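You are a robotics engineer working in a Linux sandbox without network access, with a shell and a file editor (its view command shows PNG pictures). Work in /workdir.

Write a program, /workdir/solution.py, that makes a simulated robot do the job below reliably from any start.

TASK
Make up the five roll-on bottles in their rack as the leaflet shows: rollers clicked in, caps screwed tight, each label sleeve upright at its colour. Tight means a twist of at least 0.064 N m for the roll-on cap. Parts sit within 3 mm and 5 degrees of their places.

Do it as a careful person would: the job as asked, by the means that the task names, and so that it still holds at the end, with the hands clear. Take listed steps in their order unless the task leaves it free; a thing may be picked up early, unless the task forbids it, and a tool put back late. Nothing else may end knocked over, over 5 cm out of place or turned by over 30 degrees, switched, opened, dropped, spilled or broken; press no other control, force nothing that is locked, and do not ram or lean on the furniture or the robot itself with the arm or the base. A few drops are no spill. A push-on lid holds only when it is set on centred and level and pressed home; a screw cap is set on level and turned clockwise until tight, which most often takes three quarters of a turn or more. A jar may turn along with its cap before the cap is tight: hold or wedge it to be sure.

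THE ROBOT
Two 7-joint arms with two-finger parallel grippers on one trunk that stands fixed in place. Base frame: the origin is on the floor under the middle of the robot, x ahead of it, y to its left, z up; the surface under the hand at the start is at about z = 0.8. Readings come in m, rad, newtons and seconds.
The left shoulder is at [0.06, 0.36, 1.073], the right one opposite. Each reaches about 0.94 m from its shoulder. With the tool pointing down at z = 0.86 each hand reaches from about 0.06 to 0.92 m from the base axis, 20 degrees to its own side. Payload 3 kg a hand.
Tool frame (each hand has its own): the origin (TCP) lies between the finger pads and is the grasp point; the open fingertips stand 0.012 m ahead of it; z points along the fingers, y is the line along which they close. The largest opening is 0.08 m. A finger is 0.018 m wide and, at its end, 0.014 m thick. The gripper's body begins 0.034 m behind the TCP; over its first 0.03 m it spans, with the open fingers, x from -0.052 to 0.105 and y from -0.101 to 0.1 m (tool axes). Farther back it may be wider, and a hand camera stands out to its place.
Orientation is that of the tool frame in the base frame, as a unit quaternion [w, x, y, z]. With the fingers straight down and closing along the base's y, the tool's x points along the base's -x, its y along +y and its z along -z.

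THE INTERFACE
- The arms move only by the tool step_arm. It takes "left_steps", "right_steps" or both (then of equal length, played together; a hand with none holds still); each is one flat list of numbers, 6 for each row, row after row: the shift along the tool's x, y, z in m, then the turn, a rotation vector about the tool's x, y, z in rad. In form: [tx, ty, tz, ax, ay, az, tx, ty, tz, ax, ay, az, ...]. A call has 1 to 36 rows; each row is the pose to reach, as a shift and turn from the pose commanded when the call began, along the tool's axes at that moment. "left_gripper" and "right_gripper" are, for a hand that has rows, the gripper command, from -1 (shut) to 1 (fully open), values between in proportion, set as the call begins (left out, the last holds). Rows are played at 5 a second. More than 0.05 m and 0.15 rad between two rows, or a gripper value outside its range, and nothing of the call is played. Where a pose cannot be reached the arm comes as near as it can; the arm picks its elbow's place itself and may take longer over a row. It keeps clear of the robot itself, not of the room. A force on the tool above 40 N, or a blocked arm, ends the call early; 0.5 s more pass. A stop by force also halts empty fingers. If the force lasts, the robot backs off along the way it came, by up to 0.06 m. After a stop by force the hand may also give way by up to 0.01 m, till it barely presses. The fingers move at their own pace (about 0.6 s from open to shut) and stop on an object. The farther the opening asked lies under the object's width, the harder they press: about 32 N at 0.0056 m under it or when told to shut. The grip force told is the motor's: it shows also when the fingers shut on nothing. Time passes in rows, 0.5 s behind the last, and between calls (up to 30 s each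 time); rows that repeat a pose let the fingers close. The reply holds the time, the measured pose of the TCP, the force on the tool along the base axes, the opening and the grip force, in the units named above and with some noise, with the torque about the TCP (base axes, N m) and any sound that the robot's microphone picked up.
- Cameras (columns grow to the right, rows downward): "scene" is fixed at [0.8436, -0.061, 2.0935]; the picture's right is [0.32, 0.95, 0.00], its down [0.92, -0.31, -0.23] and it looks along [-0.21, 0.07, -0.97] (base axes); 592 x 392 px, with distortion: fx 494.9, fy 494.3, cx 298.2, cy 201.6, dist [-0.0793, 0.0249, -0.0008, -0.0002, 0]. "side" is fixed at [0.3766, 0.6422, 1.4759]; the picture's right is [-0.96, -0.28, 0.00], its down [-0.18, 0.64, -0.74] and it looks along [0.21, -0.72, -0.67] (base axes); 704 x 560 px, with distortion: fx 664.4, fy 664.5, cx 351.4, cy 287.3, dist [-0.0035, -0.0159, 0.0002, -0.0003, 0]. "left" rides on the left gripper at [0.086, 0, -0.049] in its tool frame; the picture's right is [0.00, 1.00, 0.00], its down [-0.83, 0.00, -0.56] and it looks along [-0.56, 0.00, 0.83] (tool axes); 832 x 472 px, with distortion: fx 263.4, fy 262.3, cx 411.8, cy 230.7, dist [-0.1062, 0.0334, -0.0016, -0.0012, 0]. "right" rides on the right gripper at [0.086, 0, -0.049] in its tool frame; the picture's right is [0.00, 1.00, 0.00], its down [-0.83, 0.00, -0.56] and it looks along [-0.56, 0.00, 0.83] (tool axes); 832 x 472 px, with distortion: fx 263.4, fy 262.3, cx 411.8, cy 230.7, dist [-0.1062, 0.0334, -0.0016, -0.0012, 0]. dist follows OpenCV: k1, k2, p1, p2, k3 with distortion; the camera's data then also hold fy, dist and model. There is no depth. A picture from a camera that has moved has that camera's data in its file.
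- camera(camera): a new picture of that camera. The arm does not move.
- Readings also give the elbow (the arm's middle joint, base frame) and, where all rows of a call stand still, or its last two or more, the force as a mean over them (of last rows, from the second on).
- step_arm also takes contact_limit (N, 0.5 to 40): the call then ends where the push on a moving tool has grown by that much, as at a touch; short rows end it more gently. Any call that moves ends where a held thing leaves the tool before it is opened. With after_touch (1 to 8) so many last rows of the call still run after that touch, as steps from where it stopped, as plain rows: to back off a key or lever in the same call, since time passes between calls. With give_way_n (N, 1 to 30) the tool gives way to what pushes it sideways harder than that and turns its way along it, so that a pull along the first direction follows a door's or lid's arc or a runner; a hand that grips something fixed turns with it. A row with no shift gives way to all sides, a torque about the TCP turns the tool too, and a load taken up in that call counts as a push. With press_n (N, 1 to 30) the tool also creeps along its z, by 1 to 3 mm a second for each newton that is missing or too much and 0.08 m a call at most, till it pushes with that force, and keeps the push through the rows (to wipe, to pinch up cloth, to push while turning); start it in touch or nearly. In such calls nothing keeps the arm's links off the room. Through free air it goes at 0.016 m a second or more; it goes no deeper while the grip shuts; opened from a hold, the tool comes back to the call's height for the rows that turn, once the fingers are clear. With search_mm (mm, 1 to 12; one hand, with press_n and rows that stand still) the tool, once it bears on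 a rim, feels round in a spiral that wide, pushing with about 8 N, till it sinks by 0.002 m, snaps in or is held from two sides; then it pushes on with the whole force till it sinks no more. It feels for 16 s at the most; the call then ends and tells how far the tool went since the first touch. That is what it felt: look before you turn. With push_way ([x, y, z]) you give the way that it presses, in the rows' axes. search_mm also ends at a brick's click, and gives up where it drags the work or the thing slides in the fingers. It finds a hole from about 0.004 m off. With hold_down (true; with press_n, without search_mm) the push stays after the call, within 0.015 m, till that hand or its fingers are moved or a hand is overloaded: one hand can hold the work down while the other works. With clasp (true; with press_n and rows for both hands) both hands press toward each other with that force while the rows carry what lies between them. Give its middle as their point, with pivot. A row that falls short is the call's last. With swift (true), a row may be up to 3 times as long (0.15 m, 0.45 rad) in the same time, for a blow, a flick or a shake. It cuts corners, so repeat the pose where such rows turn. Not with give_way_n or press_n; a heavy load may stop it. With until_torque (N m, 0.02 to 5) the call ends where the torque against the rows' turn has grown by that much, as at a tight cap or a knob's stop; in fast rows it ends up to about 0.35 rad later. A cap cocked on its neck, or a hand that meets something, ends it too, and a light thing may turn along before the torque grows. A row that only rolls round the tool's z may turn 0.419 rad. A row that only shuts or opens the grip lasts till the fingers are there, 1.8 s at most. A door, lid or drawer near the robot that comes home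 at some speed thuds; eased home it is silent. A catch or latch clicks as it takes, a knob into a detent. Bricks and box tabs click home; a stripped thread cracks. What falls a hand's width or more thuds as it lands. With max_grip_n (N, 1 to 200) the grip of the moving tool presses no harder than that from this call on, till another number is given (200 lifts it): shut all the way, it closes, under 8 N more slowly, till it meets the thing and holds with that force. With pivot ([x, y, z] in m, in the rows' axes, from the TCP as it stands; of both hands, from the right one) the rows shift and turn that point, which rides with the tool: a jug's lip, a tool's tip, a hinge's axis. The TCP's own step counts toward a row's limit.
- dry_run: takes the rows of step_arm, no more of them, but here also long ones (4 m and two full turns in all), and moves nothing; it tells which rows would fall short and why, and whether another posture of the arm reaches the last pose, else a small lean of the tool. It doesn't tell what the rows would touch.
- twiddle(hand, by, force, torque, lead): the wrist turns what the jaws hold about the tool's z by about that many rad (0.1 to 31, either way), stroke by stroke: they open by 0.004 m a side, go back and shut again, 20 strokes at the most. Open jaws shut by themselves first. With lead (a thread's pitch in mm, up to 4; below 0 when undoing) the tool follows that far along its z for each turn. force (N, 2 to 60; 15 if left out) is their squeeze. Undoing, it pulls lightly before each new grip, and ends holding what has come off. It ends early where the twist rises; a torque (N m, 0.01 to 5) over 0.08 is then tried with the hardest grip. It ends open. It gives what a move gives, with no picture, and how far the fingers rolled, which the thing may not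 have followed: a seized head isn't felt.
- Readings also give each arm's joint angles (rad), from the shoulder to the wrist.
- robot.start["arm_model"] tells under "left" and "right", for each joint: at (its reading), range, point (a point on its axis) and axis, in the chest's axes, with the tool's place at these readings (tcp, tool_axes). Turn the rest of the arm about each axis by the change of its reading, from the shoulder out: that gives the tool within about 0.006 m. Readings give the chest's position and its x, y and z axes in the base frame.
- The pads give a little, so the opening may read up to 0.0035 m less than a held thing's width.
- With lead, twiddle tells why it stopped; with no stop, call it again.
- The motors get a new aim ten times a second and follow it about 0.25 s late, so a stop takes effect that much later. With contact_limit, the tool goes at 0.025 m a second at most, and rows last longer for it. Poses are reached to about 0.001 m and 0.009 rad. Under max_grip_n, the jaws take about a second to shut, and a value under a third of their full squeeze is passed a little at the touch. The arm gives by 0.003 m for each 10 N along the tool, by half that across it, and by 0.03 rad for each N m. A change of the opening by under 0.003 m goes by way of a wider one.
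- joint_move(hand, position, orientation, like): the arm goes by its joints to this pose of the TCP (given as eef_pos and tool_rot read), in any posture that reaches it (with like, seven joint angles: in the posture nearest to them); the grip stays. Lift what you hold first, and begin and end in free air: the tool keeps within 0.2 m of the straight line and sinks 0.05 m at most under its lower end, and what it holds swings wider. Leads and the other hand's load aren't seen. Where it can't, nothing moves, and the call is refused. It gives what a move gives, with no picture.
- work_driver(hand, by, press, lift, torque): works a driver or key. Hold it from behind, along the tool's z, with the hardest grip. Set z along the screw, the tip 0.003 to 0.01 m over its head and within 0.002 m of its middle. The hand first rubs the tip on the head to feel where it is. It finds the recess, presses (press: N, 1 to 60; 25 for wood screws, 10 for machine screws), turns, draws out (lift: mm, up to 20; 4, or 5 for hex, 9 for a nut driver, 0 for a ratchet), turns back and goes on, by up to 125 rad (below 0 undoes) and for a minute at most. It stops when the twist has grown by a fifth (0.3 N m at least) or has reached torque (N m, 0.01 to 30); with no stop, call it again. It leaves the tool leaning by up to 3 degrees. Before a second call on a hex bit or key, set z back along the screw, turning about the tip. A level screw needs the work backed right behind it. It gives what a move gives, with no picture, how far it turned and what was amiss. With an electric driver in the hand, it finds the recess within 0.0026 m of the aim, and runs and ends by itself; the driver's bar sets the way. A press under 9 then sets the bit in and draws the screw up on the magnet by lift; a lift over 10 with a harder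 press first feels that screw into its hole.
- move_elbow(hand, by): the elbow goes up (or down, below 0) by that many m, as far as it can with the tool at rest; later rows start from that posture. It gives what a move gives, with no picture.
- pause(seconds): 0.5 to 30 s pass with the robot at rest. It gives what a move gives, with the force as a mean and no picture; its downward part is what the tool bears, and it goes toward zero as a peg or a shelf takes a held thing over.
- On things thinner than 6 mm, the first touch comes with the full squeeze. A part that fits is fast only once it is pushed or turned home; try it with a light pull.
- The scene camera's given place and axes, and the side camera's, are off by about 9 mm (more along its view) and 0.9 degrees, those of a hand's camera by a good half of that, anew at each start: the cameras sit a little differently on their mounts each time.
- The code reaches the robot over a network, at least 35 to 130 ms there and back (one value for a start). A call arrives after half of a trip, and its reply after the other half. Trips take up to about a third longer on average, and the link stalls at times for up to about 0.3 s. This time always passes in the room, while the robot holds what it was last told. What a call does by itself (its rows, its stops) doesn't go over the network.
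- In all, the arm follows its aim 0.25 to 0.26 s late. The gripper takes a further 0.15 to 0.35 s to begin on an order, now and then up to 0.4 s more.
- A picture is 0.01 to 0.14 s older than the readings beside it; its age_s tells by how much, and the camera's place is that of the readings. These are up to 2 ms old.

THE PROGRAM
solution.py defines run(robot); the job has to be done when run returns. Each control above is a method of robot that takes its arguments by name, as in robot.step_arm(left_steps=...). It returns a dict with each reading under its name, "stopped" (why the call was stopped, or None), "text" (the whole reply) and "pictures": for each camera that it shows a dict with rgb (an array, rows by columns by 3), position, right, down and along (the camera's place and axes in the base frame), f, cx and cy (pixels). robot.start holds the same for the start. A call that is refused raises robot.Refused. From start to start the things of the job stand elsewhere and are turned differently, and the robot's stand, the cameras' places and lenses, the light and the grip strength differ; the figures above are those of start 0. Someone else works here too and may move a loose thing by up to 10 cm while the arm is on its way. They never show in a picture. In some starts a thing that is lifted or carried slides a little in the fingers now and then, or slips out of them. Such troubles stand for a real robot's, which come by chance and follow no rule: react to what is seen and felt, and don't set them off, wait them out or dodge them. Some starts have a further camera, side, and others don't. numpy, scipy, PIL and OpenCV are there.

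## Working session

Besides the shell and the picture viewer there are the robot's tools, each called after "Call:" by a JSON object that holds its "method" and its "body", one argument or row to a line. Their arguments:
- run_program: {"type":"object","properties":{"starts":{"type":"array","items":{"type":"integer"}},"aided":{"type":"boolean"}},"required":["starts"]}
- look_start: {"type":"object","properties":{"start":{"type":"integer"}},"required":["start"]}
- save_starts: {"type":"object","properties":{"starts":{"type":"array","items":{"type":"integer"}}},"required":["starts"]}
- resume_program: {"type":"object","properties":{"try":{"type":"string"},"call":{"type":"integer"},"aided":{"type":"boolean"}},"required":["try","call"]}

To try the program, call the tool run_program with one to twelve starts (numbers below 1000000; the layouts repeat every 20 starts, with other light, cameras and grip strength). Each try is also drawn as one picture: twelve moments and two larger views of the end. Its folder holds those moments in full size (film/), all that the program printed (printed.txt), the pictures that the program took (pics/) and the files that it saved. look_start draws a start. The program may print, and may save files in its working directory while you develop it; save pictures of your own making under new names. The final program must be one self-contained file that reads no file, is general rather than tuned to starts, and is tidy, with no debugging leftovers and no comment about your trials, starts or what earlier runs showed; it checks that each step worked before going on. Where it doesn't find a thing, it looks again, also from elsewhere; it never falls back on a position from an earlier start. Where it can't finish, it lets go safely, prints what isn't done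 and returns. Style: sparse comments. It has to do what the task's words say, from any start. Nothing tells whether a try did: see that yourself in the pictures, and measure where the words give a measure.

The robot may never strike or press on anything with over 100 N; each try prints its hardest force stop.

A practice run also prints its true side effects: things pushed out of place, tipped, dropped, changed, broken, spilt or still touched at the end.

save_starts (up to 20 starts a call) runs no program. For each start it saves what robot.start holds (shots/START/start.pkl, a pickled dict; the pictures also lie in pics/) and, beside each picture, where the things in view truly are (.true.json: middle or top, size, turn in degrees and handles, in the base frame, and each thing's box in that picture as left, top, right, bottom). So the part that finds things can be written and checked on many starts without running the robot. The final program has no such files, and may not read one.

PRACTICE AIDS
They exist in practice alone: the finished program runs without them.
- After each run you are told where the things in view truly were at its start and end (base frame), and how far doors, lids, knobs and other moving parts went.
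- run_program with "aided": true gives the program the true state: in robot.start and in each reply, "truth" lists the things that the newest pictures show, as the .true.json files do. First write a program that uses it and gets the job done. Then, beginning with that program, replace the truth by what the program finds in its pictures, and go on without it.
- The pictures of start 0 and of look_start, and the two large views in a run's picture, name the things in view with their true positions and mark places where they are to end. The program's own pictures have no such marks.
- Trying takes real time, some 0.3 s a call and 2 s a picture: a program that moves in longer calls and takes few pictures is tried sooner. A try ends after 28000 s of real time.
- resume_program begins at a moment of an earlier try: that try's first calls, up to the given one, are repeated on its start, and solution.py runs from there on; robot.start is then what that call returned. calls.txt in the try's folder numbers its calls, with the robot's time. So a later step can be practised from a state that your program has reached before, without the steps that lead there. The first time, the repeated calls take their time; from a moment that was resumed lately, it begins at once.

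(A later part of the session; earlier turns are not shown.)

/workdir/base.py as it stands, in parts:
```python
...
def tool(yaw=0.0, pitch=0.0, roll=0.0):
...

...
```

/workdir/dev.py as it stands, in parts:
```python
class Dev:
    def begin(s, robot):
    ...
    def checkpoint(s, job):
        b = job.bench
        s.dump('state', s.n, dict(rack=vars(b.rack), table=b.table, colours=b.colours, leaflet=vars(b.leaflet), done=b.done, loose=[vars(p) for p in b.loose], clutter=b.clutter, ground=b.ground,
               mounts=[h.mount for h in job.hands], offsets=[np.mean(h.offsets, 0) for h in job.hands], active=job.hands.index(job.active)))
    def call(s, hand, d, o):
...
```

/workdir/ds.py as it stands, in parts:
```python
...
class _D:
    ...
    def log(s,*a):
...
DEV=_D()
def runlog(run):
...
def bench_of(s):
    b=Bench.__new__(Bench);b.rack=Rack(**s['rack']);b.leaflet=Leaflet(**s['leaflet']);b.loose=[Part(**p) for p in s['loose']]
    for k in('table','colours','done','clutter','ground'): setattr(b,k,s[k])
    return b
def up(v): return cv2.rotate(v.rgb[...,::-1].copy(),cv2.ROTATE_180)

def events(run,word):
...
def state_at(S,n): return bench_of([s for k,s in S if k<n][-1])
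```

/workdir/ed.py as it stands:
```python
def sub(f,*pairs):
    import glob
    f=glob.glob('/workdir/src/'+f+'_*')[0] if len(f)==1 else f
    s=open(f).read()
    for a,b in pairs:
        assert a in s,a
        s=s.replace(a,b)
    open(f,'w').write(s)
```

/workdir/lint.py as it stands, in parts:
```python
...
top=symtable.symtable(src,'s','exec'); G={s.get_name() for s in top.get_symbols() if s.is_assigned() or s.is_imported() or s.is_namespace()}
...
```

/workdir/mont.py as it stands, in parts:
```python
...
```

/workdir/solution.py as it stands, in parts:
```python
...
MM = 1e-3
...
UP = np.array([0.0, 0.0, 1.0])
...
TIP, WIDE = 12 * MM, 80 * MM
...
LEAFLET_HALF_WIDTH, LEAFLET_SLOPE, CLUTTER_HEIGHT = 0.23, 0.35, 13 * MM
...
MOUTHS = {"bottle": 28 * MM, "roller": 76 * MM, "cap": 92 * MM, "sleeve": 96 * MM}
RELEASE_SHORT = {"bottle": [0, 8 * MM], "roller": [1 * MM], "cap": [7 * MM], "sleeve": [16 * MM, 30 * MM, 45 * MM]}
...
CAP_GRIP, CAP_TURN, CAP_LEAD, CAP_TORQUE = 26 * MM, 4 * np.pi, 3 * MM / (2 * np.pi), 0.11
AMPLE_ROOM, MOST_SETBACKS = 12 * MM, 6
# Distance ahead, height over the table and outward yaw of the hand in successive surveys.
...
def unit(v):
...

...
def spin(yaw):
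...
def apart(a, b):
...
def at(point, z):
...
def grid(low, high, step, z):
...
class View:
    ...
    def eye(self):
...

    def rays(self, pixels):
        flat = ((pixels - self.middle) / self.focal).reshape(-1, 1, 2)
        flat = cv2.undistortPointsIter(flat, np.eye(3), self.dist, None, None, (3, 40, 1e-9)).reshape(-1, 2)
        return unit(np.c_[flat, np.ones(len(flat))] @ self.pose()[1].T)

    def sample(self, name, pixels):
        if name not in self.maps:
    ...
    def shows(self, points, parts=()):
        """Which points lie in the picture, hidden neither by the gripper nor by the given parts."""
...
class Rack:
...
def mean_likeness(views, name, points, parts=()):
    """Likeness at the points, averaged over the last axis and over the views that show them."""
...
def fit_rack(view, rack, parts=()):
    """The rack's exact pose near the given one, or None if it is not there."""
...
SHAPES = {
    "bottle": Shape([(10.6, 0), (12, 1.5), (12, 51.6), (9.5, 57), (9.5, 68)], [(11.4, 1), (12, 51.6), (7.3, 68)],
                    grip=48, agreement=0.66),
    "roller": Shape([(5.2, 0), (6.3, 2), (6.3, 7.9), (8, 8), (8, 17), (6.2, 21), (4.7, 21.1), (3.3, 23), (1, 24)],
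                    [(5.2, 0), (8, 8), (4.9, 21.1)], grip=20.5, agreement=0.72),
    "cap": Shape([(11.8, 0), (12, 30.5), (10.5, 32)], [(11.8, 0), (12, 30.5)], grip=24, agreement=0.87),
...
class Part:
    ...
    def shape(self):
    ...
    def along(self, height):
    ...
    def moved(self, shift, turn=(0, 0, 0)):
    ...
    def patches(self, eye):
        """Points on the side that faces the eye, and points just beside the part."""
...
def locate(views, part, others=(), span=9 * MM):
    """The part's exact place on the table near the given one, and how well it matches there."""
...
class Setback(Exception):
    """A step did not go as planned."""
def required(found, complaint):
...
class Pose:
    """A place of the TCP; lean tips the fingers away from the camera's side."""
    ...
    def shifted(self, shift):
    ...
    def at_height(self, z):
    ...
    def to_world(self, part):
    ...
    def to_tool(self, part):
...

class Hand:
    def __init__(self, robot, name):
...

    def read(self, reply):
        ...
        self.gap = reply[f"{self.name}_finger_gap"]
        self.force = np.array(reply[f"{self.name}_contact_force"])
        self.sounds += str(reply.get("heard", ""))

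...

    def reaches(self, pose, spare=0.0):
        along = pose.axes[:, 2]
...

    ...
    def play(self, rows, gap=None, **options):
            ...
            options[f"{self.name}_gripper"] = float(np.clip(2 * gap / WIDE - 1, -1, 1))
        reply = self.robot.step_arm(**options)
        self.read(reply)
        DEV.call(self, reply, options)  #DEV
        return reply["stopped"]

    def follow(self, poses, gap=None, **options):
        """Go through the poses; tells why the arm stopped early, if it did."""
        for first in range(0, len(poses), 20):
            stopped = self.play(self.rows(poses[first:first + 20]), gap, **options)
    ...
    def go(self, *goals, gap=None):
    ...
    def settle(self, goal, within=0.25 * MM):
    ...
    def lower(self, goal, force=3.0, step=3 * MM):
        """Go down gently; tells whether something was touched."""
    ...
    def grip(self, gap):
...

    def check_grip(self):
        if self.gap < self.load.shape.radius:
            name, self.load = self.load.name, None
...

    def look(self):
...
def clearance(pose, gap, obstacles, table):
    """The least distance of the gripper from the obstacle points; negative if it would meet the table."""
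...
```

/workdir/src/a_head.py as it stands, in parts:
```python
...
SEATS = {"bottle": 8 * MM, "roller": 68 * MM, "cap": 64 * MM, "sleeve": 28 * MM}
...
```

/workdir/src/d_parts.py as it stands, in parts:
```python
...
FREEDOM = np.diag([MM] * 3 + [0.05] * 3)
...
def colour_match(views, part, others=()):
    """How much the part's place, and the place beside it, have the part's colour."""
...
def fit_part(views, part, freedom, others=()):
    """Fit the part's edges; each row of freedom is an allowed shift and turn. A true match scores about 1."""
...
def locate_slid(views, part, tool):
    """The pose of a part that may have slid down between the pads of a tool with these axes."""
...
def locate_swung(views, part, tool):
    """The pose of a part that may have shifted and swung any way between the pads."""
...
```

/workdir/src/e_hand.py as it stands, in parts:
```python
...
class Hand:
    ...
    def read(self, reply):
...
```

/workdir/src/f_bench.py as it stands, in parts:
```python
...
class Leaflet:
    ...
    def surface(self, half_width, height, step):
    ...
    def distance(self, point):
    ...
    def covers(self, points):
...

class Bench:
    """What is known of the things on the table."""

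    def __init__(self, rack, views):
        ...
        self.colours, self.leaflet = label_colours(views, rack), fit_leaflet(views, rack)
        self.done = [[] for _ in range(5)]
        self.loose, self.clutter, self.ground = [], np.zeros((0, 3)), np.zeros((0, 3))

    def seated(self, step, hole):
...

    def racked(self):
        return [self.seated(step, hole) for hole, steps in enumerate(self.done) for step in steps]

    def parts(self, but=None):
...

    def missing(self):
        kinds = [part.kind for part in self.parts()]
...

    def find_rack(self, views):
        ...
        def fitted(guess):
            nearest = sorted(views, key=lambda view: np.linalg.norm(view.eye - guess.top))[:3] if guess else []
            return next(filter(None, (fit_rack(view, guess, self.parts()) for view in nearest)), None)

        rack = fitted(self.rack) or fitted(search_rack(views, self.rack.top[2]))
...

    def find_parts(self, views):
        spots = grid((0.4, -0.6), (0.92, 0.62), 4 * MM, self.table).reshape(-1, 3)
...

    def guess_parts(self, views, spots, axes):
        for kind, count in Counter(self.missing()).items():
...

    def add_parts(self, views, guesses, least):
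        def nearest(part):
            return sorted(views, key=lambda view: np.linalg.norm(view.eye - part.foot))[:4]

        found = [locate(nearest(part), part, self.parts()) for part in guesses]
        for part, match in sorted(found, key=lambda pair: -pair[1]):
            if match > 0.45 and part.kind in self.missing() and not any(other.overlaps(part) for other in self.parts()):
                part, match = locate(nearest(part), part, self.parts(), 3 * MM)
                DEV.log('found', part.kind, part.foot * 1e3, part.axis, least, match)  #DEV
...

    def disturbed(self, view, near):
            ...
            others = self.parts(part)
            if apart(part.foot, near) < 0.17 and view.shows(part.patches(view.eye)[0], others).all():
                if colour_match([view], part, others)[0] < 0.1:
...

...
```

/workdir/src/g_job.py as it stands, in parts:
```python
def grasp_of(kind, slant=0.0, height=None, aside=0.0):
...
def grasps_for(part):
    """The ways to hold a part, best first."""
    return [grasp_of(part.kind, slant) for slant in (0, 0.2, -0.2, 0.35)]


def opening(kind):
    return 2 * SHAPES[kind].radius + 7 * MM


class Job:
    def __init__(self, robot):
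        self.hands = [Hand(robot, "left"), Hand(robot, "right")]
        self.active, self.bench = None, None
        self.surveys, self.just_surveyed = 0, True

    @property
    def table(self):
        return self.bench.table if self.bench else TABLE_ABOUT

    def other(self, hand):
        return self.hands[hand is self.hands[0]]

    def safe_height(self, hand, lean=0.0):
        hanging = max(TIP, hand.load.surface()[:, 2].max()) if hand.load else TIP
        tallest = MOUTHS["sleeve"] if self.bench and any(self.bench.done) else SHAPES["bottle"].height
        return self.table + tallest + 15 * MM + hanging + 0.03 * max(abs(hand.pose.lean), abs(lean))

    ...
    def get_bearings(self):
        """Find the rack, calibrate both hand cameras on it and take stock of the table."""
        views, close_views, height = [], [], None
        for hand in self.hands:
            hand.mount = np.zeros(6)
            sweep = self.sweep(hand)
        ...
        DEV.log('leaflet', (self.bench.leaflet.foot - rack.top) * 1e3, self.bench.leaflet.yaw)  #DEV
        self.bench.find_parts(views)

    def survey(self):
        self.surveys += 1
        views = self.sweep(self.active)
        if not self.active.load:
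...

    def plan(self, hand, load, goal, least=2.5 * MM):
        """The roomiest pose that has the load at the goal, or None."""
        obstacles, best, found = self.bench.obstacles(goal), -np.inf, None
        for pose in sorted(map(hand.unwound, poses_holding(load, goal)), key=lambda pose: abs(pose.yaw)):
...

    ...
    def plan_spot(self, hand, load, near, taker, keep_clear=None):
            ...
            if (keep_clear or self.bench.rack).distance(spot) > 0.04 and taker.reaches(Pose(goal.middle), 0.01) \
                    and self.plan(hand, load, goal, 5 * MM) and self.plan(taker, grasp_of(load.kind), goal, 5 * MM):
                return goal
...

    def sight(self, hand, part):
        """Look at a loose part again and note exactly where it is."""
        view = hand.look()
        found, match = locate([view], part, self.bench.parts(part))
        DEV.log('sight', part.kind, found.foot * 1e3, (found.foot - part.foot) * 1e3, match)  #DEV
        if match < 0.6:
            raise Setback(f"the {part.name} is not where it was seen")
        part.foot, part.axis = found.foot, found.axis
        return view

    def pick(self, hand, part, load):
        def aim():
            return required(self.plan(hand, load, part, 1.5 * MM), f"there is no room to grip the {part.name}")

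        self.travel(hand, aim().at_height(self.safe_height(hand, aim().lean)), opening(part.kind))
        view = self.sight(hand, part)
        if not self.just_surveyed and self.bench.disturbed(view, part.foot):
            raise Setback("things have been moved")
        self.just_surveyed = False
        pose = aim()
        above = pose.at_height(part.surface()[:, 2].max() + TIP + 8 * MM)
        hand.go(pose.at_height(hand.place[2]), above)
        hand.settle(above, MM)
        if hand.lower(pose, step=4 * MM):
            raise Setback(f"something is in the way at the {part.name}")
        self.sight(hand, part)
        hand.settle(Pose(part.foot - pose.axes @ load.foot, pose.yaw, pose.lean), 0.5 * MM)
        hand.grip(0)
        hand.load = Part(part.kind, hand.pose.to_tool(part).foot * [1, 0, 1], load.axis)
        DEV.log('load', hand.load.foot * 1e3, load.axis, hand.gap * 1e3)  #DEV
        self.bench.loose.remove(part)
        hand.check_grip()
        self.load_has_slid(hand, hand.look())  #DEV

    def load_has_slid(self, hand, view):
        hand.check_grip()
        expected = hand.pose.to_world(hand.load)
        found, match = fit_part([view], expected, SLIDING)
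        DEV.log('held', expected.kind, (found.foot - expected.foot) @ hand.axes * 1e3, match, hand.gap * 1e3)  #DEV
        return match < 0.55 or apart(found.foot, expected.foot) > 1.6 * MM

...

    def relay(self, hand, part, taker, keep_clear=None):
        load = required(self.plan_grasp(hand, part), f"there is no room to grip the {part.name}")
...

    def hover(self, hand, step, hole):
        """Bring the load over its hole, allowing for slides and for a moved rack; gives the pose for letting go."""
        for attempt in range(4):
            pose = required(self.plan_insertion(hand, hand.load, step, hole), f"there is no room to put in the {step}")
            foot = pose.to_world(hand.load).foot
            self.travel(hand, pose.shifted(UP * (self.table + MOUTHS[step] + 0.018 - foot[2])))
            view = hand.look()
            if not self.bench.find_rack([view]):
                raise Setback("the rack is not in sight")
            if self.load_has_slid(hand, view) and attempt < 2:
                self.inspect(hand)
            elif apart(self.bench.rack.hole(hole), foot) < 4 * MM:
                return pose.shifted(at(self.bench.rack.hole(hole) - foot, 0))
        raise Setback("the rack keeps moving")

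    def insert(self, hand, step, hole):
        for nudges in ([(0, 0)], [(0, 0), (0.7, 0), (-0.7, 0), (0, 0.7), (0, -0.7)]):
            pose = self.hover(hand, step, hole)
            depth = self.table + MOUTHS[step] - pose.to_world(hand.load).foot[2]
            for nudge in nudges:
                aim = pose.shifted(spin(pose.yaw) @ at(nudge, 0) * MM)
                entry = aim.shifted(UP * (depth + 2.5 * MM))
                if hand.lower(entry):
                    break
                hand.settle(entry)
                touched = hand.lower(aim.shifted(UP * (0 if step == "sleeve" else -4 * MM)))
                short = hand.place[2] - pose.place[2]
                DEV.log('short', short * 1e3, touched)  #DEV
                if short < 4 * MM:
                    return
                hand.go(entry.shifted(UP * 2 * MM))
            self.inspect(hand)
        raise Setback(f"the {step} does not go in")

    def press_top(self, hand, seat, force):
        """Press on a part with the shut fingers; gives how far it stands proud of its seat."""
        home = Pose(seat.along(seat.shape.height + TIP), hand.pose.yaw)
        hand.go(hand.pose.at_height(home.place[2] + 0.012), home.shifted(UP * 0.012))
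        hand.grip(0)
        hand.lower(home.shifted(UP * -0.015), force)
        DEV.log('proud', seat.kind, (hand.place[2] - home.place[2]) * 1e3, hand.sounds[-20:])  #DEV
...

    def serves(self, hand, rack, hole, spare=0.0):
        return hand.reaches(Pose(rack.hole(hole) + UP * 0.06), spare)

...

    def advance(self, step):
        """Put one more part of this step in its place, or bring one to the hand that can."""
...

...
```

View /workdir/tmp/a.png

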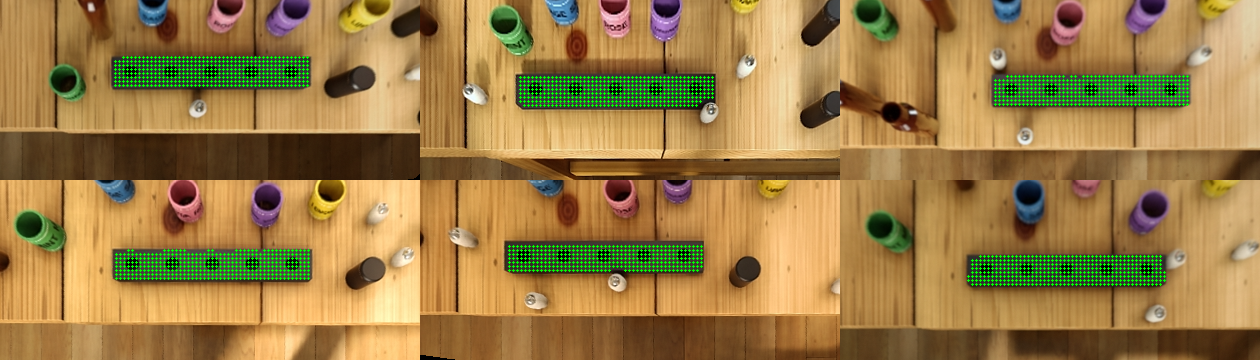

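```bash
cd /workdir && python - <<'EOF'
from ed import sub
sub('d',("np.array([FREEDOM[2], tool[:, 1] @ FREEDOM[:3]]))","np.array([FREEDOM[2], tool[:, 1] @ FREEDOM[:3]]), count=6)"))
EOF
cat > tmp/t3.py <<'EOF'
exec(open('ds.py').read())
R={}
for s in (20,24,35,41,46,52):
    run=f'016_start{s}';P,S=runlog(run)
    G=[('own',[P[p]],state_at(S,n),w[0],int(w[1])) for n,p,w,a in events(run,'seated')]
    G+=[('survey',P[p+1:p+7],state_at(S,n+1),None,None) for n,p,w,a in events(run,'SETBACK')]
    for tag,V,b,st,h in G:
        b.done=[list(d) for d in b.done]
        if st: b.done[h].append(st)
        for hole in range(5):
            if (s==41 and hole==0) or (h is not None and abs(hole-h)>1): continue
            for k in (len(b.done[hole])-1,len(b.done[hole])):
                if not 0<=k<4 or (h is not None and k<len(b.done[hole]) and hole!=h): continue
                step=list(SEATS)[k];seat=b.seated(step,hole);o=b.parts(seat)
                W=sorted(V,key=lambda v:np.linalg.norm(v.eye-seat.foot))[:3]
                f,m=fit_part(W,seat,FREEDOM[:2],o);i,be=colour_match(W,seat,o)
                R.setdefault((step,tag,k<len(b.done[hole])),[]).append([m,i,m*i])
for k,v in sorted(R.items()):
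    v=np.array(v);print(k,len(v),*np.percentile(v,[0,10,50] if k[2] else [50,90,100],axis=0).T)
EOF
python - < tmp/t3.py
```

```text
('bottle', 'own', False) 24 [0.43 0.54 0.55] [0.45 0.63 0.74] [0.21 0.31 0.34]
('bottle', 'own', True) 29 [0.41 0.87 1.05] [0.63 0.73 0.87] [0.26 0.73 0.88]
('bottle', 'survey', False) 5 [0.38 0.42 0.43] [0.33 0.34 0.34] [0.12 0.14 0.15]
('bottle', 'survey', True) 21 [0.   0.74 0.87] [0.   0.73 0.82] [0.   0.61 0.7 ]
('cap', 'own', False) 70 [0.35 0.46 0.58] [0.12 0.22 0.33] [0.04 0.07 0.12]
('cap', 'own', True) 24 [0.67 0.79 0.91] [0.84 0.92 0.94] [0.63 0.75 0.83]
('cap', 'survey', False) 30 [0.36 0.51 0.53] [0.1  0.22 0.28] [0.04 0.1  0.12]
('cap', 'survey', True) 6 [0.65 0.71 0.84] [0.94 0.95 0.97] [0.63 0.69 0.82]
('roller', 'own', False) 76 [0.55 0.67 0.84] [0.24 0.35 0.83] [0.13 0.19 0.32]
('roller', 'own', True) 28 [0.84 0.88 0.97] [0.78 0.87 0.91] [0.75 0.78 0.87]
('roller', 'survey', False) 21 [0.42 0.5  0.59] [0.23 0.4  0.48] [0.12 0.18 0.2 ]
('roller', 'survey', True) 30 [0.  0.  0.8] [0.   0.   0.77] [0.   0.   0.65]
('sleeve', 'own', False) 62 [0.26 0.38 0.49] [0.   0.08 0.18] [0.   0.03 0.07]
('sleeve', 'own', True) 24 [0.7  0.73 0.86] [0.78 0.86 0.94] [0.66 0.67 0.78]
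('sleeve', 'survey', False) 6 [0.35 0.39 0.42] [0.01 0.12 0.2 ] [0.   0.04 0.06]
('sleeve', 'survey', True) 2 [0.74 0.75 0.78] [0.83 0.85 0.91] [0.67 0.68 0.7 ]
```

```bash
cd /workdir && grep -h " short " runs/016*/out.txt | awk '{print $5, int($4+100.5)-100}' | sort | uniq -c | tr '\n' ';'; grep -h "proud roller" runs/016*/out.txt | awk '{print $5}' | sort -n | uniq -c | tr '\n' ';'; grep -h "heard" runs/016*/out.txt | grep -o "heard[^[]*" | cut -c1-12| sort | uniq -c
python - <<'EOF'
from ed import sub
sub('b',('''    def rays(self, pixels):
        flat = ((pixels - self.middle) / self.focal).reshape(-1, 1, 2)
        flat = cv2.undistortPointsIter(flat, np.eye(3), self.dist, None, None, (3, 40, 1e-9)).reshape(-1, 2)
        return unit(np.c_[flat, np.ones(len(flat))] @ self.pose()[1].T)

''',''))
sub('a',("AMPLE_ROOM, MOST_SETBACKS = 12 * MM, 6","AMPLE_ROOM, PATIENCE = 12 * MM, 7\nSLANTS = (0, 0.2, -0.2, 0.35, -0.35, 0.55, -0.55)\nNUDGES = np.array([[0, 0, 0], [1, 0, 0], [-1, 0, 0], [0, 1, 0], [0, -1, 0]]) * 0.7 * MM"))
sub('e',('''        self.force = np.array(reply[f"{self.name}_contact_force"])
''','''        self.force = np.array(reply[f"{self.name}_contact_force"])  #DEV
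'''),
('''        reply = self.robot.step_arm(**options)
        self.read(reply)
        DEV.call(self, reply, options)  #DEV
''','''        try:
            reply = self.robot.step_arm(**options)
        except self.robot.Refused as refusal:
            raise Setback(f"a move was refused: {refusal}") from refusal
        self.read(reply)
        DEV.call(self, reply, options)  #DEV
        self.check_grip()
'''),
("        if self.gap < self.load.shape.radius:","        if self.load and self.gap < self.load.shape.radius:"),
('''    def reaches(self''','''    @property
    def carried(self):
        return self.pose.to_world(self.load)

    def reaches(self'''))
s=open('src/f_bench.py').read()
a=s.index('    def racked('); b=s.index('    def missing(')
s=s[:a]+'''    def parts(self, but=None, stocked=False):
        """All parts but those at the given one's place; stocked counts the rack as full."""
        racked = [self.seated(step, hole) for hole in range(5) for step in (SEATS if stocked else self.placed[hole])]
        return [part for part in self.loose + racked if but is None or apart(part.middle, but.middle) > 8 * MM]

    def obstacles(self, but=None, stocked=False):
        return np.vstack([self.rack.surface(), self.leaflet.surface(LEAFLET_HALF_WIDTH, 0.3, 0.012), self.clutter]
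                         + [part.surface() for part in self.parts(but, stocked)])

    def note_placed(self, step, hole):
        self.placed[hole].append(step)
        self.finished.discard((step, hole))

    def is_done(self, step, hole):
        return step in self.placed[hole] and (step, hole) in self.finished

    def seat_match(self, views, step, hole):
        """How well the views show the part in its seat; NaN if they do not show the seat."""
        seat = self.seated(step, hole)
        others = self.parts(seat)
        views = nearest([view for view in views if in_plain_view(view, seat, others)], seat.foot, 3)
        return fit_part(views, seat, FREEDOM[:2], others)[1] * colour_match(views, seat, others)[0] if views else np.nan

'''+s[b:]
a=s.index('    def find_parts('); b=s.index('    def guess_parts(')
s=s[:a]+'''    def review_rack(self, views):
        """Note parts that have left the rack, and missing ones that have fallen into their seat."""
        for hole, steps in enumerate(self.placed):
            while steps and self.seat_match(views, steps[-1], hole) < 0.17:
                DEV.log('LEFT RACK', hole, steps)  #DEV
                steps.pop()
            for step in list(SEATS)[len(steps):][:1]:
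                if self.seated(step, hole).kind in self.missing() and self.seat_match(views, step, hole) > 0.5:
                    DEV.log('FELL IN', hole, step)  #DEV
                    self.note_placed(step, hole)

    def find_parts(self, views):
        spots = grid((0.4, -0.6), (0.92, 0.62), 4 * MM, self.table).reshape(-1, 3)
        spots = spots[(self.rack.distance(spots) > 4 * MM) & ~self.leaflet.covers(spots)]
        shown = [part for part in self.loose if any(in_plain_view(view, part, self.parts(part)) for view in views)]
        self.loose = [part for part in self.loose if part not in shown]
        self.add_parts(views, shown, 0.7)
        for least in (0.85, 0.7):
            self.add_parts(views, self.guess_parts(views, spots, [UP]), least)
        self.find_clutter(views, spots + UP * CLUTTER_HEIGHT)
        self.ground = np.vstack([self.ground, self.rack.surface()] + [part.surface() for part in self.loose])

    def find_clutter(self, views, tops):
        tops = tops[mean_likeness(views, "grey", tops[:, None], self.parts()) > 0.7]
        for part in self.loose:
            tops = tops[part.distance(tops) > 6 * MM]
        self.clutter = (tops + grid((-3 * MM, -3 * MM), (3 * MM, 3 * MM), 6 * MM, 0)[:, :, None]).reshape(-1, 3)

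'''+s[b:]
s=s.replace('''class Bench:''','''def nearest(views, point, count):
    return sorted(views, key=lambda view: np.linalg.norm(view.eye - point))[:count]


def in_plain_view(view, part, others):
    return view.shows(part.patches(view.eye)[0], others).mean() > 0.8


class Bench:''')
open('src/f_bench.py','w').write(s)
sub('f',("        self.done = [[] for _ in range(5)]","        self.placed, self.finished = [[] for _ in range(5)], set()"),
('''            nearest = sorted(views, key=lambda view: np.linalg.norm(view.eye - guess.top))[:3] if guess else []
            return next(filter(None, (fit_rack(view, guess, self.parts()) for view in nearest)), None)
''','''            fits = (fit_rack(view, guess, self.parts()) for view in nearest(views, guess.top, 3)) if guess else ()
            return next(filter(None, fits), None)
'''),
('''        def nearest(part):
            return sorted(views, key=lambda view: np.linalg.norm(view.eye - part.foot))[:4]

        found = [locate(nearest(part), part, self.parts()) for part in guesses]''','''        found = [locate(nearest(views, part.foot, 4), part, self.parts(), count=1) for part in guesses]'''),
("locate(nearest(part), part, self.parts(), 3 * MM)","locate(nearest(views, part.foot, 4), part, self.parts(), 3 * MM, 1)"),
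("view.shows(part.patches(view.eye)[0], others).all():","in_plain_view(view, part, others):"))
sub('dev.py',("done=b.done","placed=b.placed, finished=b.finished"))
sub('ds.py',("for k in('table','colours','done','clutter','ground'): setattr(b,k,s[k])","for k in('table','colours','placed','finished','clutter','ground'): setattr(b,k,s.get(k,s.get('done')))"))

s=open('src/g_job.py').read()
def cut(a,b,new):
    global s
    i=s.index(a); j=s.index(b,i) if b else len(s); s=s[:i]+new+s[j:]
s=s.replace("for slant in (0, 0.2, -0.2, 0.35)]","for slant in SLANTS]").replace("bench.done","bench.placed")
s=s.replace("        self.surveys, self.just_surveyed = 0, True","        self.holes, self.surveys, self.just_surveyed = list(range(5)), 0, True")
cut('    def survey(','    def plan(','''    def view_rack(self, hand):
        return self.look_from(hand, self.bench.rack.top + [-0.03, 0.04 * hand.side, 0.14], 0, -0.15)

    def survey(self):
        self.surveys += 1
        views = []
        for hand in [self.active] if self.active.load else [self.active, self.other(self.active)]:
            views += self.sweep(hand) + [self.view_rack(hand)]
        required(self.bench.find_rack(views), "the rack is not in sight")
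        self.bench.find_parts(views)
        self.bench.review_rack(views)
        self.just_surveyed = True

''')
s=s.replace("def plan(self, hand, load, goal, least=2.5 * MM):","def plan(self, hand, load, goal, least=2.5 * MM, stocked=False):").replace("self.bench.obstacles(goal), -np.inf","self.bench.obstacles(goal, stocked), -np.inf")
s=s.replace("and self.plan(hand, load, goal, 5 * MM) and self.plan(taker, grasp_of(load.kind), goal, 5 * MM):","and self.plan(hand, load, goal, 5 * MM) \\\n                    and self.plan(taker, grasp_of(load.kind), goal, 5 * MM, stocked=True):")
cut('    def sight(','    def relay(','''    def sight(self, hand, part):
        """Look at a loose part from above, note exactly where it is, and make sure of its neighbours."""
        view = hand.look()
        found, match = locate([view], part, self.bench.parts(part))
        DEV.log('sight', part.kind, found.foot * 1e3, (found.foot - part.foot) * 1e3, match)  #DEV
        if match < (0.45 if apart(found.foot, part.foot) < 2 * MM else 0.65):
            self.bench.loose.remove(part)
            raise Setback(f"the {part.name} is not where it was seen")
        part.foot, part.axis = found.foot, found.axis
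        if not self.just_surveyed and self.bench.disturbed(view, part.foot):
            raise Setback("things have been moved")
        self.just_surveyed = False

    def pick(self, hand, part, load):
        def aim():
            return required(self.plan(hand, load, part, 1.5 * MM), f"there is no room to grip the {part.name}")

        self.travel(hand, aim().at_height(self.safe_height(hand, aim().lean)), opening(part.kind))
        self.sight(hand, part)
        pose = aim()
        above = pose.at_height(part.surface()[:, 2].max() + TIP + 8 * MM)
        hand.go(pose.at_height(hand.place[2]), above)
        hand.settle(above, MM)
        if hand.lower(pose, step=4 * MM):
            self.bench.bumps += [hand.place + hand.axes @ [0, side * (hand.gap / 2 + 7 * MM), TIP] for side in (-1, 1)]
            raise Setback(f"something is in the way at the {part.name}")
        found, match = locate([hand.look()], part, self.bench.parts(part), 3 * MM)
        DEV.log('sight', part.kind, found.foot * 1e3, (found.foot - part.foot) * 1e3, match)  #DEV
        if match > 0.7:
            part.foot = (part.foot + found.foot) / 2
        hand.settle(Pose(part.foot - pose.axes @ load.foot, pose.yaw, pose.lean), 0.5 * MM)
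        hand.grip(0)
        hand.load = Part(part.kind, hand.pose.to_tool(part).foot * [1, 0, 1], load.axis)
        DEV.log('load', hand.load.foot * 1e3, load.axis, hand.gap * 1e3)  #DEV
        self.bench.loose.remove(part)
        hand.check_grip()

    def inspect(self, hand):
        """Measure with both cameras how the load sits in the fingers."""
        helper = self.other(hand)
        place = np.array([min(0.6, self.bench.rack.top[0] - 0.1), 0.06 * hand.side, self.safe_height(hand) + 0.01])
        self.travel(hand, Pose(place, -1.3 * hand.side))
        self.cross(helper, Pose(place + [0, -0.17 * hand.side, 0.03], 1.5 * hand.side), WIDE)
        hand.play(np.zeros((1, 6)))
        views = [hand.look(), helper.look()]
        slid, swung = locate_slid(views, hand.carried, hand.axes), locate_swung(views, hand.carried, hand.axes)
        found, match = swung if swung[1] > slid[1] + 0.1 else slid
        DEV.log('INSPECT', hand.load.foot * 1e3, hand.load.axis, hand.pose.to_tool(found).foot * 1e3, hand.pose.to_tool(found).axis, slid[1], swung[1])  #DEV
        if match > 0.55:
            hand.load = hand.pose.to_tool(found)
            hand.load.foot[1] = 0

    def set_down(self, hand, goal):
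        def aim():
            return required(self.plan(hand, hand.load, goal, MM), f"there is no room to set the {goal.name} down")

        self.travel(hand, aim().shifted(UP * 0.015))
        if not hand.track_load(hand.look()):
            self.inspect(hand)
            self.travel(hand, aim().shifted(UP * 0.015))
        hand.lower(hand.pose.shifted(goal.foot - hand.carried.foot - UP * 3 * MM), 2)
        if hand.carried.foot[2] > goal.foot[2] + 8 * MM:
            raise Setback("the spot is not free")
        hand.release()
        self.bench.loose.append(goal)

''')
cut('    def hover(','    def serves(','''    def hover(self, hand, step, hole):
        """Bring the load over its hole, allowing for slides and for a moved rack; gives the pose for letting go."""
        for attempt in range(4):
            pose = required(self.plan_insertion(hand, hand.load, step, hole), f"there is no room to put in the {step}")
            foot = pose.to_world(hand.load).foot
            self.travel(hand, pose.shifted(UP * (self.table + MOUTHS[step] + 0.018 - foot[2])))
            view = hand.look()
            required(self.bench.find_rack([view]), "the rack is not in sight")
            if not hand.track_load(view) and attempt == 0:
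                self.inspect(hand)
            elif apart(self.bench.rack.hole(hole), foot) < 4 * MM:
                return pose.shifted(at(self.bench.rack.hole(hole), foot[2]) - pose.to_world(hand.load).foot)
        raise Setback("the rack keeps moving")

    def insert(self, hand, step, hole):
        mouth = self.table + MOUTHS[step]
        for nudges in (NUDGES[[0, 0]], NUDGES):
            pose = self.hover(hand, step, hole)
            bottom = pose.to_world(hand.load).foot
            for nudge in nudges:
                aim = pose.shifted(bottom + spin(pose.yaw) @ nudge - pose.to_world(hand.load).foot)
                entry = aim.shifted(UP * (mouth + 2.5 * MM - bottom[2]))
                if not hand.lower(entry):
                    hand.settle(entry)
                    touched = hand.lower(aim.shifted(UP * (0 if step == "sleeve" else -5 * MM)))
                    required(touched or step in ("bottle", "sleeve"), f"nothing bears the {step}")
                if hand.carried.foot[2] > bottom[2] + 2.5 * MM:
                    hand.track_load(hand.look())
                DEV.log('short', (hand.carried.foot[2] - bottom[2]) * 1e3)  #DEV
                if hand.carried.foot[2] < bottom[2] + 3.5 * MM:
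                    return
                hand.go(hand.pose.shifted(UP * max(3 * MM, mouth + 5 * MM - hand.carried.foot[2])))
            self.inspect(hand)
        raise Setback(f"the {step} does not go in")

    def press_top(self, hand, seat, force):
        """Press on a part with the shut fingers; gives how far it stands proud of its seat."""
        home = Pose(seat.along(seat.shape.height + TIP), hand.pose.yaw)
        hand.go(hand.pose.at_height(home.place[2] + 0.014), home.shifted(UP * 0.014))
        hand.grip(0)
        hand.lower(home.shifted(UP * -8 * MM), force)
        DEV.log('proud', seat.kind, (hand.place[2] - home.place[2]) * 1e3)  #DEV
        required(hand.place[2] > home.place[2] - 2.5 * MM, f"the {seat.name} is not in its place")
        return hand.place[2] - home.place[2]

    def click_roller(self, hand, seat):
        for force in (12, 22, 32):
            hand.sounds = ""
            if self.press_top(hand, seat, force) < (1.2 * MM if "snap" in hand.sounds else 0.5 * MM * (force > 20)):
                return
        raise Setback("the roller does not click in")

    def has_room(self, hand, pose, gap, seat):
        return hand.reaches(pose, -8 * MM) and clearance(pose, gap, self.bench.obstacles(seat), self.table) > 2 * MM

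    def turn_cap(self, hand, seat, proud, angle):
        """Turn the cap in strokes, pressing so that the bottle stays put; gives the angle at which it seized, or None."""
        def free(yaw):
            return self.has_room(hand, Pose(seat.along(CAP_GRIP), yaw), opening("cap"), seat)

        way, total = np.sign(angle), 0.0
        first, last = (side * 0.1 * next((k for k in range(17) if not free(side * 0.1 * (k + 1))), 17)
                       for side in (way, -way))
        required(abs(first - last) > 0.3, "there is no room to turn the cap")
        turns = np.r_[np.zeros(4), np.linspace(0, first - last, int(abs(first - last) / 0.2) + 2)]
        while abs(total) < abs(angle):
            start = Pose(seat.along(CAP_GRIP + np.clip(proud - MM - CAP_LEAD * total, 0, 7 * MM)), first)
            hand.go(start, gap=opening("cap"))
            hand.settle(start, 0.45 * MM)
            hand.grip(0)
            press = 18 if way < 0 or proud - CAP_LEAD * (total + first - last) < 1.3 * MM else 7
            stopped = hand.play(np.outer(turns, np.eye(6)[5]), press_n=press, until_torque=CAP_TORQUE * (2 - way))
            if not stopped:
                hand.play(np.zeros((5, 6)), press_n=1)
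            total += first - hand.pose.yaw
            DEV.log('stroke', total, hand.place * 1e3, stopped)  #DEV
            if stopped or abs(total) >= abs(angle):
                # A pad can catch on the cap, so open as wide as there is room for.
                gaps = [gap for gap in (0.048, 0.043, 0.039) if self.has_room(hand, hand.pose, gap, seat)]
                hand.grip(max(gaps, default=0.037))
                return total if "torque" in (stopped or "") else None
            hand.grip(opening("cap"))

    def tighten_cap(self, hand, seat, just_placed):
        proud = RELEASE_SHORT["cap"][0] if just_placed else self.press_top(hand, seat, 3)
        for _ in range(3):
            self.open_above(hand)
            seized = self.turn_cap(hand, seat, proud, proud / CAP_LEAD + 2 * np.pi)
            proud = self.press_top(hand, seat, 3)
            if seized is not None and proud < 1.4 * MM:
                return
            if seized is not None:
                self.open_above(hand)
                self.turn_cap(hand, seat, proud, -seized - 1)
                proud = self.press_top(hand, seat, 3)
        raise Setback("the cap does not screw down")

    def open_above(self, hand):
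        if hand.gap < 0.01:
            hand.go(hand.pose.shifted(UP * 5 * MM))
            hand.grip(opening("cap"))

    def look_at_hole(self, hand, hole):
        self.travel(hand, Pose(at(self.bench.rack.hole(hole), self.safe_height(hand))), 0.05)
        view = hand.look()
        required(self.bench.find_rack([view]), "the rack is not in sight")
        return view

    def finish(self, hand, step, hole, just_placed=False):
        """Make a placed part fast and see that it sits right."""
        if not just_placed:
            self.look_at_hole(hand, hole)
        seat = self.bench.seated(step, hole)
        if step == "roller":
            self.click_roller(hand, seat)
        elif step == "cap":
            self.tighten_cap(hand, seat, just_placed)
        elif step == "bottle" and not just_placed:
            required(self.press_top(hand, seat, 4) < 2.5 * MM, "the bottle does not go down")
        elif step == "sleeve" and not just_placed:
            rim = Pose(seat.along(seat.shape.height + TIP), required(self.plan_insertion(
                hand, grasp_of(seat.kind), step, hole), "there is no room to push the sleeve down").yaw)
            self.travel(hand, rim.shifted(UP * 0.05), 2 * SHAPES["cap"].radius + 2 * MM)
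            hand.settle(rim.shifted(UP * 0.047))
            hand.lower(rim, 6)
        match = self.bench.seat_match([self.look_at_hole(hand, hole)], step, hole)
        DEV.log('seated', step, hole, match)  #DEV
        felt = step in ("roller", "cap") or (step == "bottle" and not just_placed)
        required(match > (0.17 if felt else 0.4), f"the {seat.name} does not look right")
        self.bench.finished.add((step, hole))

    def install(self, hand, part, load, step, hole):
        DEV.log('INSTALL', hand.name, step, hole, part.foot * 1e3, load.axis)  #DEV
        self.pick(hand, part, load)
        self.insert(hand, step, hole)
        hand.release()
        self.bench.note_placed(step, hole)
        self.finish(hand, step, hole, just_placed=True)

''')
cut('    def advance(',None,'''    def relay_any(self, parts):
        """Move the first of these parts that can be gripped to a free spot; tells whether there was one."""
        for part in parts:
            for hand in sorted(self.hands, key=lambda hand: apart(hand.shoulder, part.foot)):
                if self.plan_grasp(hand, part):
                    self.relay(hand, part, hand)
                    return True
        return False

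    def will_be_shut_in(self, part):
        return not any(self.plan(hand, grasp_of(part.kind, slant), part, 3.5 * MM, stocked=True)
                       for slant in SLANTS[:3] for hand in self.hands)

    def takers(self, hole):
        hands = [hand for hand in self.hands if self.serves(hand, self.bench.rack, hole)]
        return sorted(hands, key=lambda hand: apart(hand.shoulder, self.bench.rack.hole(hole)))

    def advance(self, step):
        """Put one more part of this step in its place, or bring one to the hand that can."""
        bench, choices = self.bench, []
        wanted = {hole: bench.seated(step, hole).kind for hole in self.holes if step not in bench.placed[hole]}
        parts = required([part for part in bench.loose if part.kind in wanted.values()], f"a {step} is missing")
        for part in parts:
            grasps = {hand: load for hand in self.hands if (load := self.plan_grasp(hand, part))}
            for hole in [hole for hole, kind in wanted.items() if kind == part.kind]:
                takers = self.takers(hole)
                for (hand, load), taker in product(grasps.items(), takers):
                    cost = 8 * (taker is not hand) + 20 * abs(load.axis[0]) + len(grasps) + len(takers) \\
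                        + 0.5 * (hand is not self.active) + apart(taker.shoulder, bench.rack.hole(hole)) \\
                        - apart(self.other(hand).shoulder, part.foot)
                    choices.append((cost, hand, part, load, taker, hole))
        if not choices:
            crowd = [other for other in bench.loose if apart(other.middle, parts[0].middle) < 0.06]
            required(self.relay_any(crowd), f"a {step} is out of reach")
            return
        _, hand, part, load, taker, hole = min(choices, key=lambda choice: choice[0])
        if taker is hand and (not load.axis[0] or self.plan_insertion(hand, load, step, hole)):
            self.install(hand, part, load, step, hole)
        else:
            self.relay(hand, part, taker)

    def act(self, step):
        bench = self.bench
        DEV.checkpoint(self)  #DEV
        unfinished = [hole for hole in self.holes if step in bench.placed[hole] and not bench.is_done(step, hole)]
        if not self.in_reach(bench.rack, 0):
            self.pull_rack()
        elif unfinished:
            self.finish(self.takers(unfinished[0])[0], step, unfinished[0])
        elif step != "bottle" or not self.relay_any(part for part in list(bench.loose)
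                                                    if part.kind != step and self.will_be_shut_in(part)):
            self.advance(step)

    def recover(self):
        """Look at the table afresh and put down what is still in the hand."""
        hand = self.active
        if hand.load is None and hand.gap > 5 * MM:
            hand.grip(hand.gap + 4 * MM)
        self.survey()
        if hand.load:
            self.set_down(hand, self.plan_spot(hand, hand.load, hand.place, hand))
            self.survey()

    def persist(self, action, remaining):
        """Repeat the action until nothing remains, recovering from setbacks for as long as there is progress."""
        least, failures, upset = remaining(), 0, False
        while remaining() and failures < PATIENCE:
            try:
                if upset and self.bench:
                    self.recover()
                upset = False
                action()
                failures += 0.2
            except Setback as setback:
                DEV.log('SETBACK', setback)  #DEV
                print(f"Setback: {setback}.")
                upset, failures = True, failures + 1
            if remaining() < least:
                least, failures = remaining(), 0

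    def to_do(self):
        return [(step, hole) for step in SEATS for hole in self.holes if not self.bench.is_done(step, hole)]

    def withdraw(self):
        """Put down whatever is still held and take the hands clear."""
        for hand in (self.other(self.active), self.active):
            with suppress(Setback):
                if hand.load:
                    hand.lower(hand.pose.at_height(self.table + TIP))
                    hand.release()
            with suppress(Setback):
                self.park(hand)

    def work(self):
        self.persist(self.get_bearings, lambda: self.bench is None)
        if self.bench:
            self.persist(lambda: self.act(self.to_do()[0][0]), lambda: len(self.to_do()))
        self.withdraw()
        if self.bench is None:
            print("Not done: the rack was not found, so no bottle is made up.")
        elif self.to_do():
            print("Not done: " + ", ".join(f"{step} at {self.bench.colours[hole]}" for step, hole in self.to_do()))
        else:
            print("All five bottles are made up.")


def run(robot):
    DEV.begin(robot)  #DEV
    Job(robot).work()
''')
s=s.replace('''def opening(kind):
    return 2 * SHAPES[kind].radius + 7 * MM


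''','')
s=s.replace('''        views, close_views, height = [], [], None
''','''        views, close_views, height = [], [], None
        self.surveys += 1
''').replace("list(range(5)), 0, True","list(range(5)), -1, True").replace('''        self.bench.find_parts(views)

    def view_rack''','''        self.bench.find_parts(views)
        if self.bench.missing():
            self.survey()

    def view_rack''').replace("self.active, self.bench = None, None","self.active, self.bench = self.hands[0], None")
open('src/g_job.py','w').write(s)
sub('e',('''class Hand:''','''def opening(kind):
    return 2 * SHAPES[kind].radius + 7 * MM


class Hand:'''),
('''    def check_grip(self):''','''    def release(self):
        kind, self.load = self.load.kind, None
        self.grip(opening(kind))

    def track_load(self, view):
        """Note how far the load has slid down between the pads; tells whether it was recognised there."""
        found, match = locate_slid([view], self.carried, self.axes)
        slide = (found.foot - self.carried.foot)[2]
        DEV.log('held', found.kind, slide * 1e3, match, self.gap * 1e3)  #DEV
        if match > 0.55 and abs(slide) > 1.5 * MM:
            self.load = self.pose.to_tool(self.carried.moved(UP * slide))
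        return match > 0.45

    def check_grip(self):'''))
sub('f',("self.loose, self.clutter, self.ground = [], np","self.loose, self.bumps, self.clutter, self.ground = [], [], np"),
("                         + [part.surface() for part in self.parts(but, stocked)])","                         + self.bumps + [part.surface() for part in self.parts(but, stocked)])"))
sub('ds.py',("    return b\n","    b.bumps=[];return b\n"))
EOF
python build.py; python lint.py
cat >> dev.py <<'EOF'


def restore(robot, state):
    job = Job(robot); b = job.bench = Bench.__new__(Bench)
    b.rack = Rack(**state['rack']); b.leaflet = Leaflet(**state['leaflet']); b.loose = [Part(**p) for p in state['loose']]; b.bumps = []
    for k in ('table', 'colours', 'clutter', 'ground'): setattr(b, k, state[k])
    b.placed = state.get('placed', state.get('done')); b.finished = state.get('finished', {(s, h) for h in range(5) for s in b.placed[h]})
    for h, m, o in zip(job.hands, state['mounts'], state['offsets']): h.mount = m; h.offsets = [o] * 20
    job.active = job.hands[state['active']]
    return job
EOF
cat > exp.py <<'EOF'
# usage: python exp.py file.py [run call] -> solution.py = dev build + STATE (last checkpoint at or before call) + file (redefines run; job=restore(robot,STATE))
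import sys,glob,pickle
s=''.join(open(f).read() for f in sorted(glob.glob('src/*.py')))+open('dev.py').read()+'\n'
if len(sys.argv)>2:
    f=open(f'runs/{sys.argv[2]}/log.pkl','rb');st=None
    while f.peek():
        r=pickle.load(f)
        if r[0]=='state' and r[1]<=int(sys.argv[3]): st=r
    print('state of call',st[1]);s+=f'import pickle\nSTATE=pickle.loads({pickle.dumps(st[2])!r})\n'
s+=open(sys.argv[1]).read()
open('solution.py','w').write(s); compile(s,'s','exec')
EOF
cat > tmp/e1.py <<'EOF'
def run(robot):
    DEV.begin(robot); job=restore(robot,STATE); h,o=job.hands; b=job.bench
    b.loose=[p for p in b.loose if apart(p.foot,[.685,-.108])>.01]; b.note_placed('cap',0)
    h.grip(.037); h.grip(.037)
    seat=b.seated('cap',0); proud=job.press_top(h,seat,3)
    job.open_above(h); job.turn_cap(h,seat,proud,-2)
    job.finish(h,'cap',0)
    job.finish(h,'roller',1)
    for kind,hand in(('cap',o),('green',h)):
        part=next(p for p in b.loose if p.kind==kind); goal=Part(kind,part.foot.copy())
        job.pick(hand,part,grasp_of(kind,0.2)); hand.load=grasp_of(kind); job.inspect(hand); job.set_down(hand,goal)
    job.survey()
EOF
python exp.py tmp/e1.py 016_start41 342
```

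```text
      6 False -1;     12 False 0;      6 False 1;      1 False 2;     25 True -1;     54 True 0;      2 True 1;      8 True 18;      1 True 19;      2 True 2;      1 True 4;      6 0.0;      7 0.1;      8 0.2;      4 0.3;      3 0.4;      1 0.5;     29 heard: snap 
1433 lines
UNDEFINED suppress in withdraw
unused globals {'run', 'SLEEVE', 'CAP_TURN', 'hole'}
unused attrs {'__init__', 'cpu'}
unknown attrs set()
long lines [137, 138, 272, 364, 740, 797, 1167, 1409, 1411, 1417, 1420, 1421, 1425, 1426, 1427, 1428, 1429]
state of call 291
```

Call:
{"method": "resume_program", "body": {
  "try": "016_start41",
  "call": 342,
  "aided": true
}}

```text
start 41: the program crashed; ended at 606 s after 44 calls; force stops 0; side effects: none; picture: runs/018_start41/film.png
truly, at the start (base frame, m): bottle rack middle [0.722, 0.103, 0.814], turned -93.0 degrees; roll-on bottle middle [0.565, 0.326, 0.834], turned 81.0 degrees; purple label sleeve middle [0.616, 0.046, 0.813], turned 71.0 degrees; roll-on bottle middle [0.552, 0.405, 0.834], turned 63.0 degrees; green label sleeve middle [0.59, 0.27, 0.813], turned 176.0 degrees; roll-on bottle middle [0.623, 0.346, 0.834], turned -91.0 degrees; yellow label sleeve middle [0.624, -0.013, 0.813], turned -107.0 degrees; roll-on bottle middle [0.683, 0.273, 0.834], turned -56.0 degrees; pink label sleeve middle [0.62, 0.126, 0.813], turned -7.0 degrees; roll-on bottle middle [0.713, 0.391, 0.834], turned -126.0 degrees; blue label sleeve middle [0.641, 0.198, 0.813], turned 129.0 degrees; roller insert middle [0.56, 0.45, 0.812], turned -98.0 degrees; roll-on cap middle [0.547, -0.05, 0.816], turned 79.0 degrees; roller insert middle [0.565, -0.091, 0.812], turned 70.0 degrees; roll-on cap middle [0.643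, -0.306, 0.816], turned 115.0 degrees; roller insert middle [0.68, -0.06, 0.812], turned 76.0 degrees
truly, at the end (base frame, m): bottle rack middle [0.719, 0.102, 0.814], turned -92.0 degrees; roll-on bottle middle [0.724, 0.001, 0.842], turned 122.0 degrees; purple label sleeve middle [0.616, 0.046, 0.813], turned 71.0 degrees; roll-on bottle middle [0.729, 0.151, 0.842], turned 99.0 degrees; green label sleeve middle [0.59, 0.27, 0.813], turned 176.0 degrees; roll-on bottle middle [0.727, 0.102, 0.842], turned -48.0 degrees; yellow label sleeve middle [0.624, -0.013, 0.813], turned -107.0 degrees; roll-on bottle middle [0.725, 0.051, 0.842], turned -13.0 degrees; pink label sleeve middle [0.62, 0.126, 0.813], turned -7.0 degrees; roll-on bottle middle [0.73, 0.202, 0.842], turned -103.0 degrees; blue label sleeve middle [0.641, 0.198, 0.813], turned 129.0 degrees; roll-on cap middle [0.547, -0.05, 0.816], turned 79.0 degrees; roller insert middle [0.724, 0.001, 0.88], turned 101.0 degrees; roll-on cap middle [0.643, -0.306, 0.816], turned 115.0 degrees; roller insert middle [0.729, 0.151, 0.88], turned 23.0 degrees; roll-on cap middle [0.599, -0.134, 0.816], turned 55.0 degrees
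Traceback (most recent call last):
  File "solution.py", line 1454, in run
    job.finish(h,'roller',1)
    ~~~~~~~~~~^^^^^^^^^^^^^^
  File "solution.py", line 1236, in finish
    match = self.bench.seat_match([self.look_at_hole(hand, hole)], step, hole)
                                   ~~~~~~~~~~~~~~~~~^^^^^^^^^^^^
  File "solution.py", line 1214, in look_at_hole
    self.travel(hand, Pose(at(self.bench.rack.hole(hole), self.safe_height(hand))), 0.05)
    ~~~~~~~~~~~^^^^^^^^^^^^^^^^^^^^^^^^^^^^^^^^^^^^^^^^^^^^^^^^^^^^^^^^^^^^^^^^^^^^^^^^^^
  File "solution.py", line 950, in travel
    self.cross(hand, goal, gap)
    ~~~~~~~~~~^^^^^^^^^^^^^^^^^
  File "solution.py", line 939, in cross
    hand.go(start.at_height(max(safe, start.place[2])), goal.at_height(max(safe, goal.place[2])), gap=gap)
    ~~~~~~~^^^^^^^^^^^^^^^^^^^^^^^^^^^^^^^^^^^^^^^^^^^^^^^^^^^^^^^^^^^^^^^^^^^^^^^^^^^^^^^^^^^^^^^^^^^^^^^
  File "solution.py", line 674, in go
    raise Setback(f"the {self.name} arm stopped short: {stopped}")
<run_path>.Setback: the left arm stopped short: None
```

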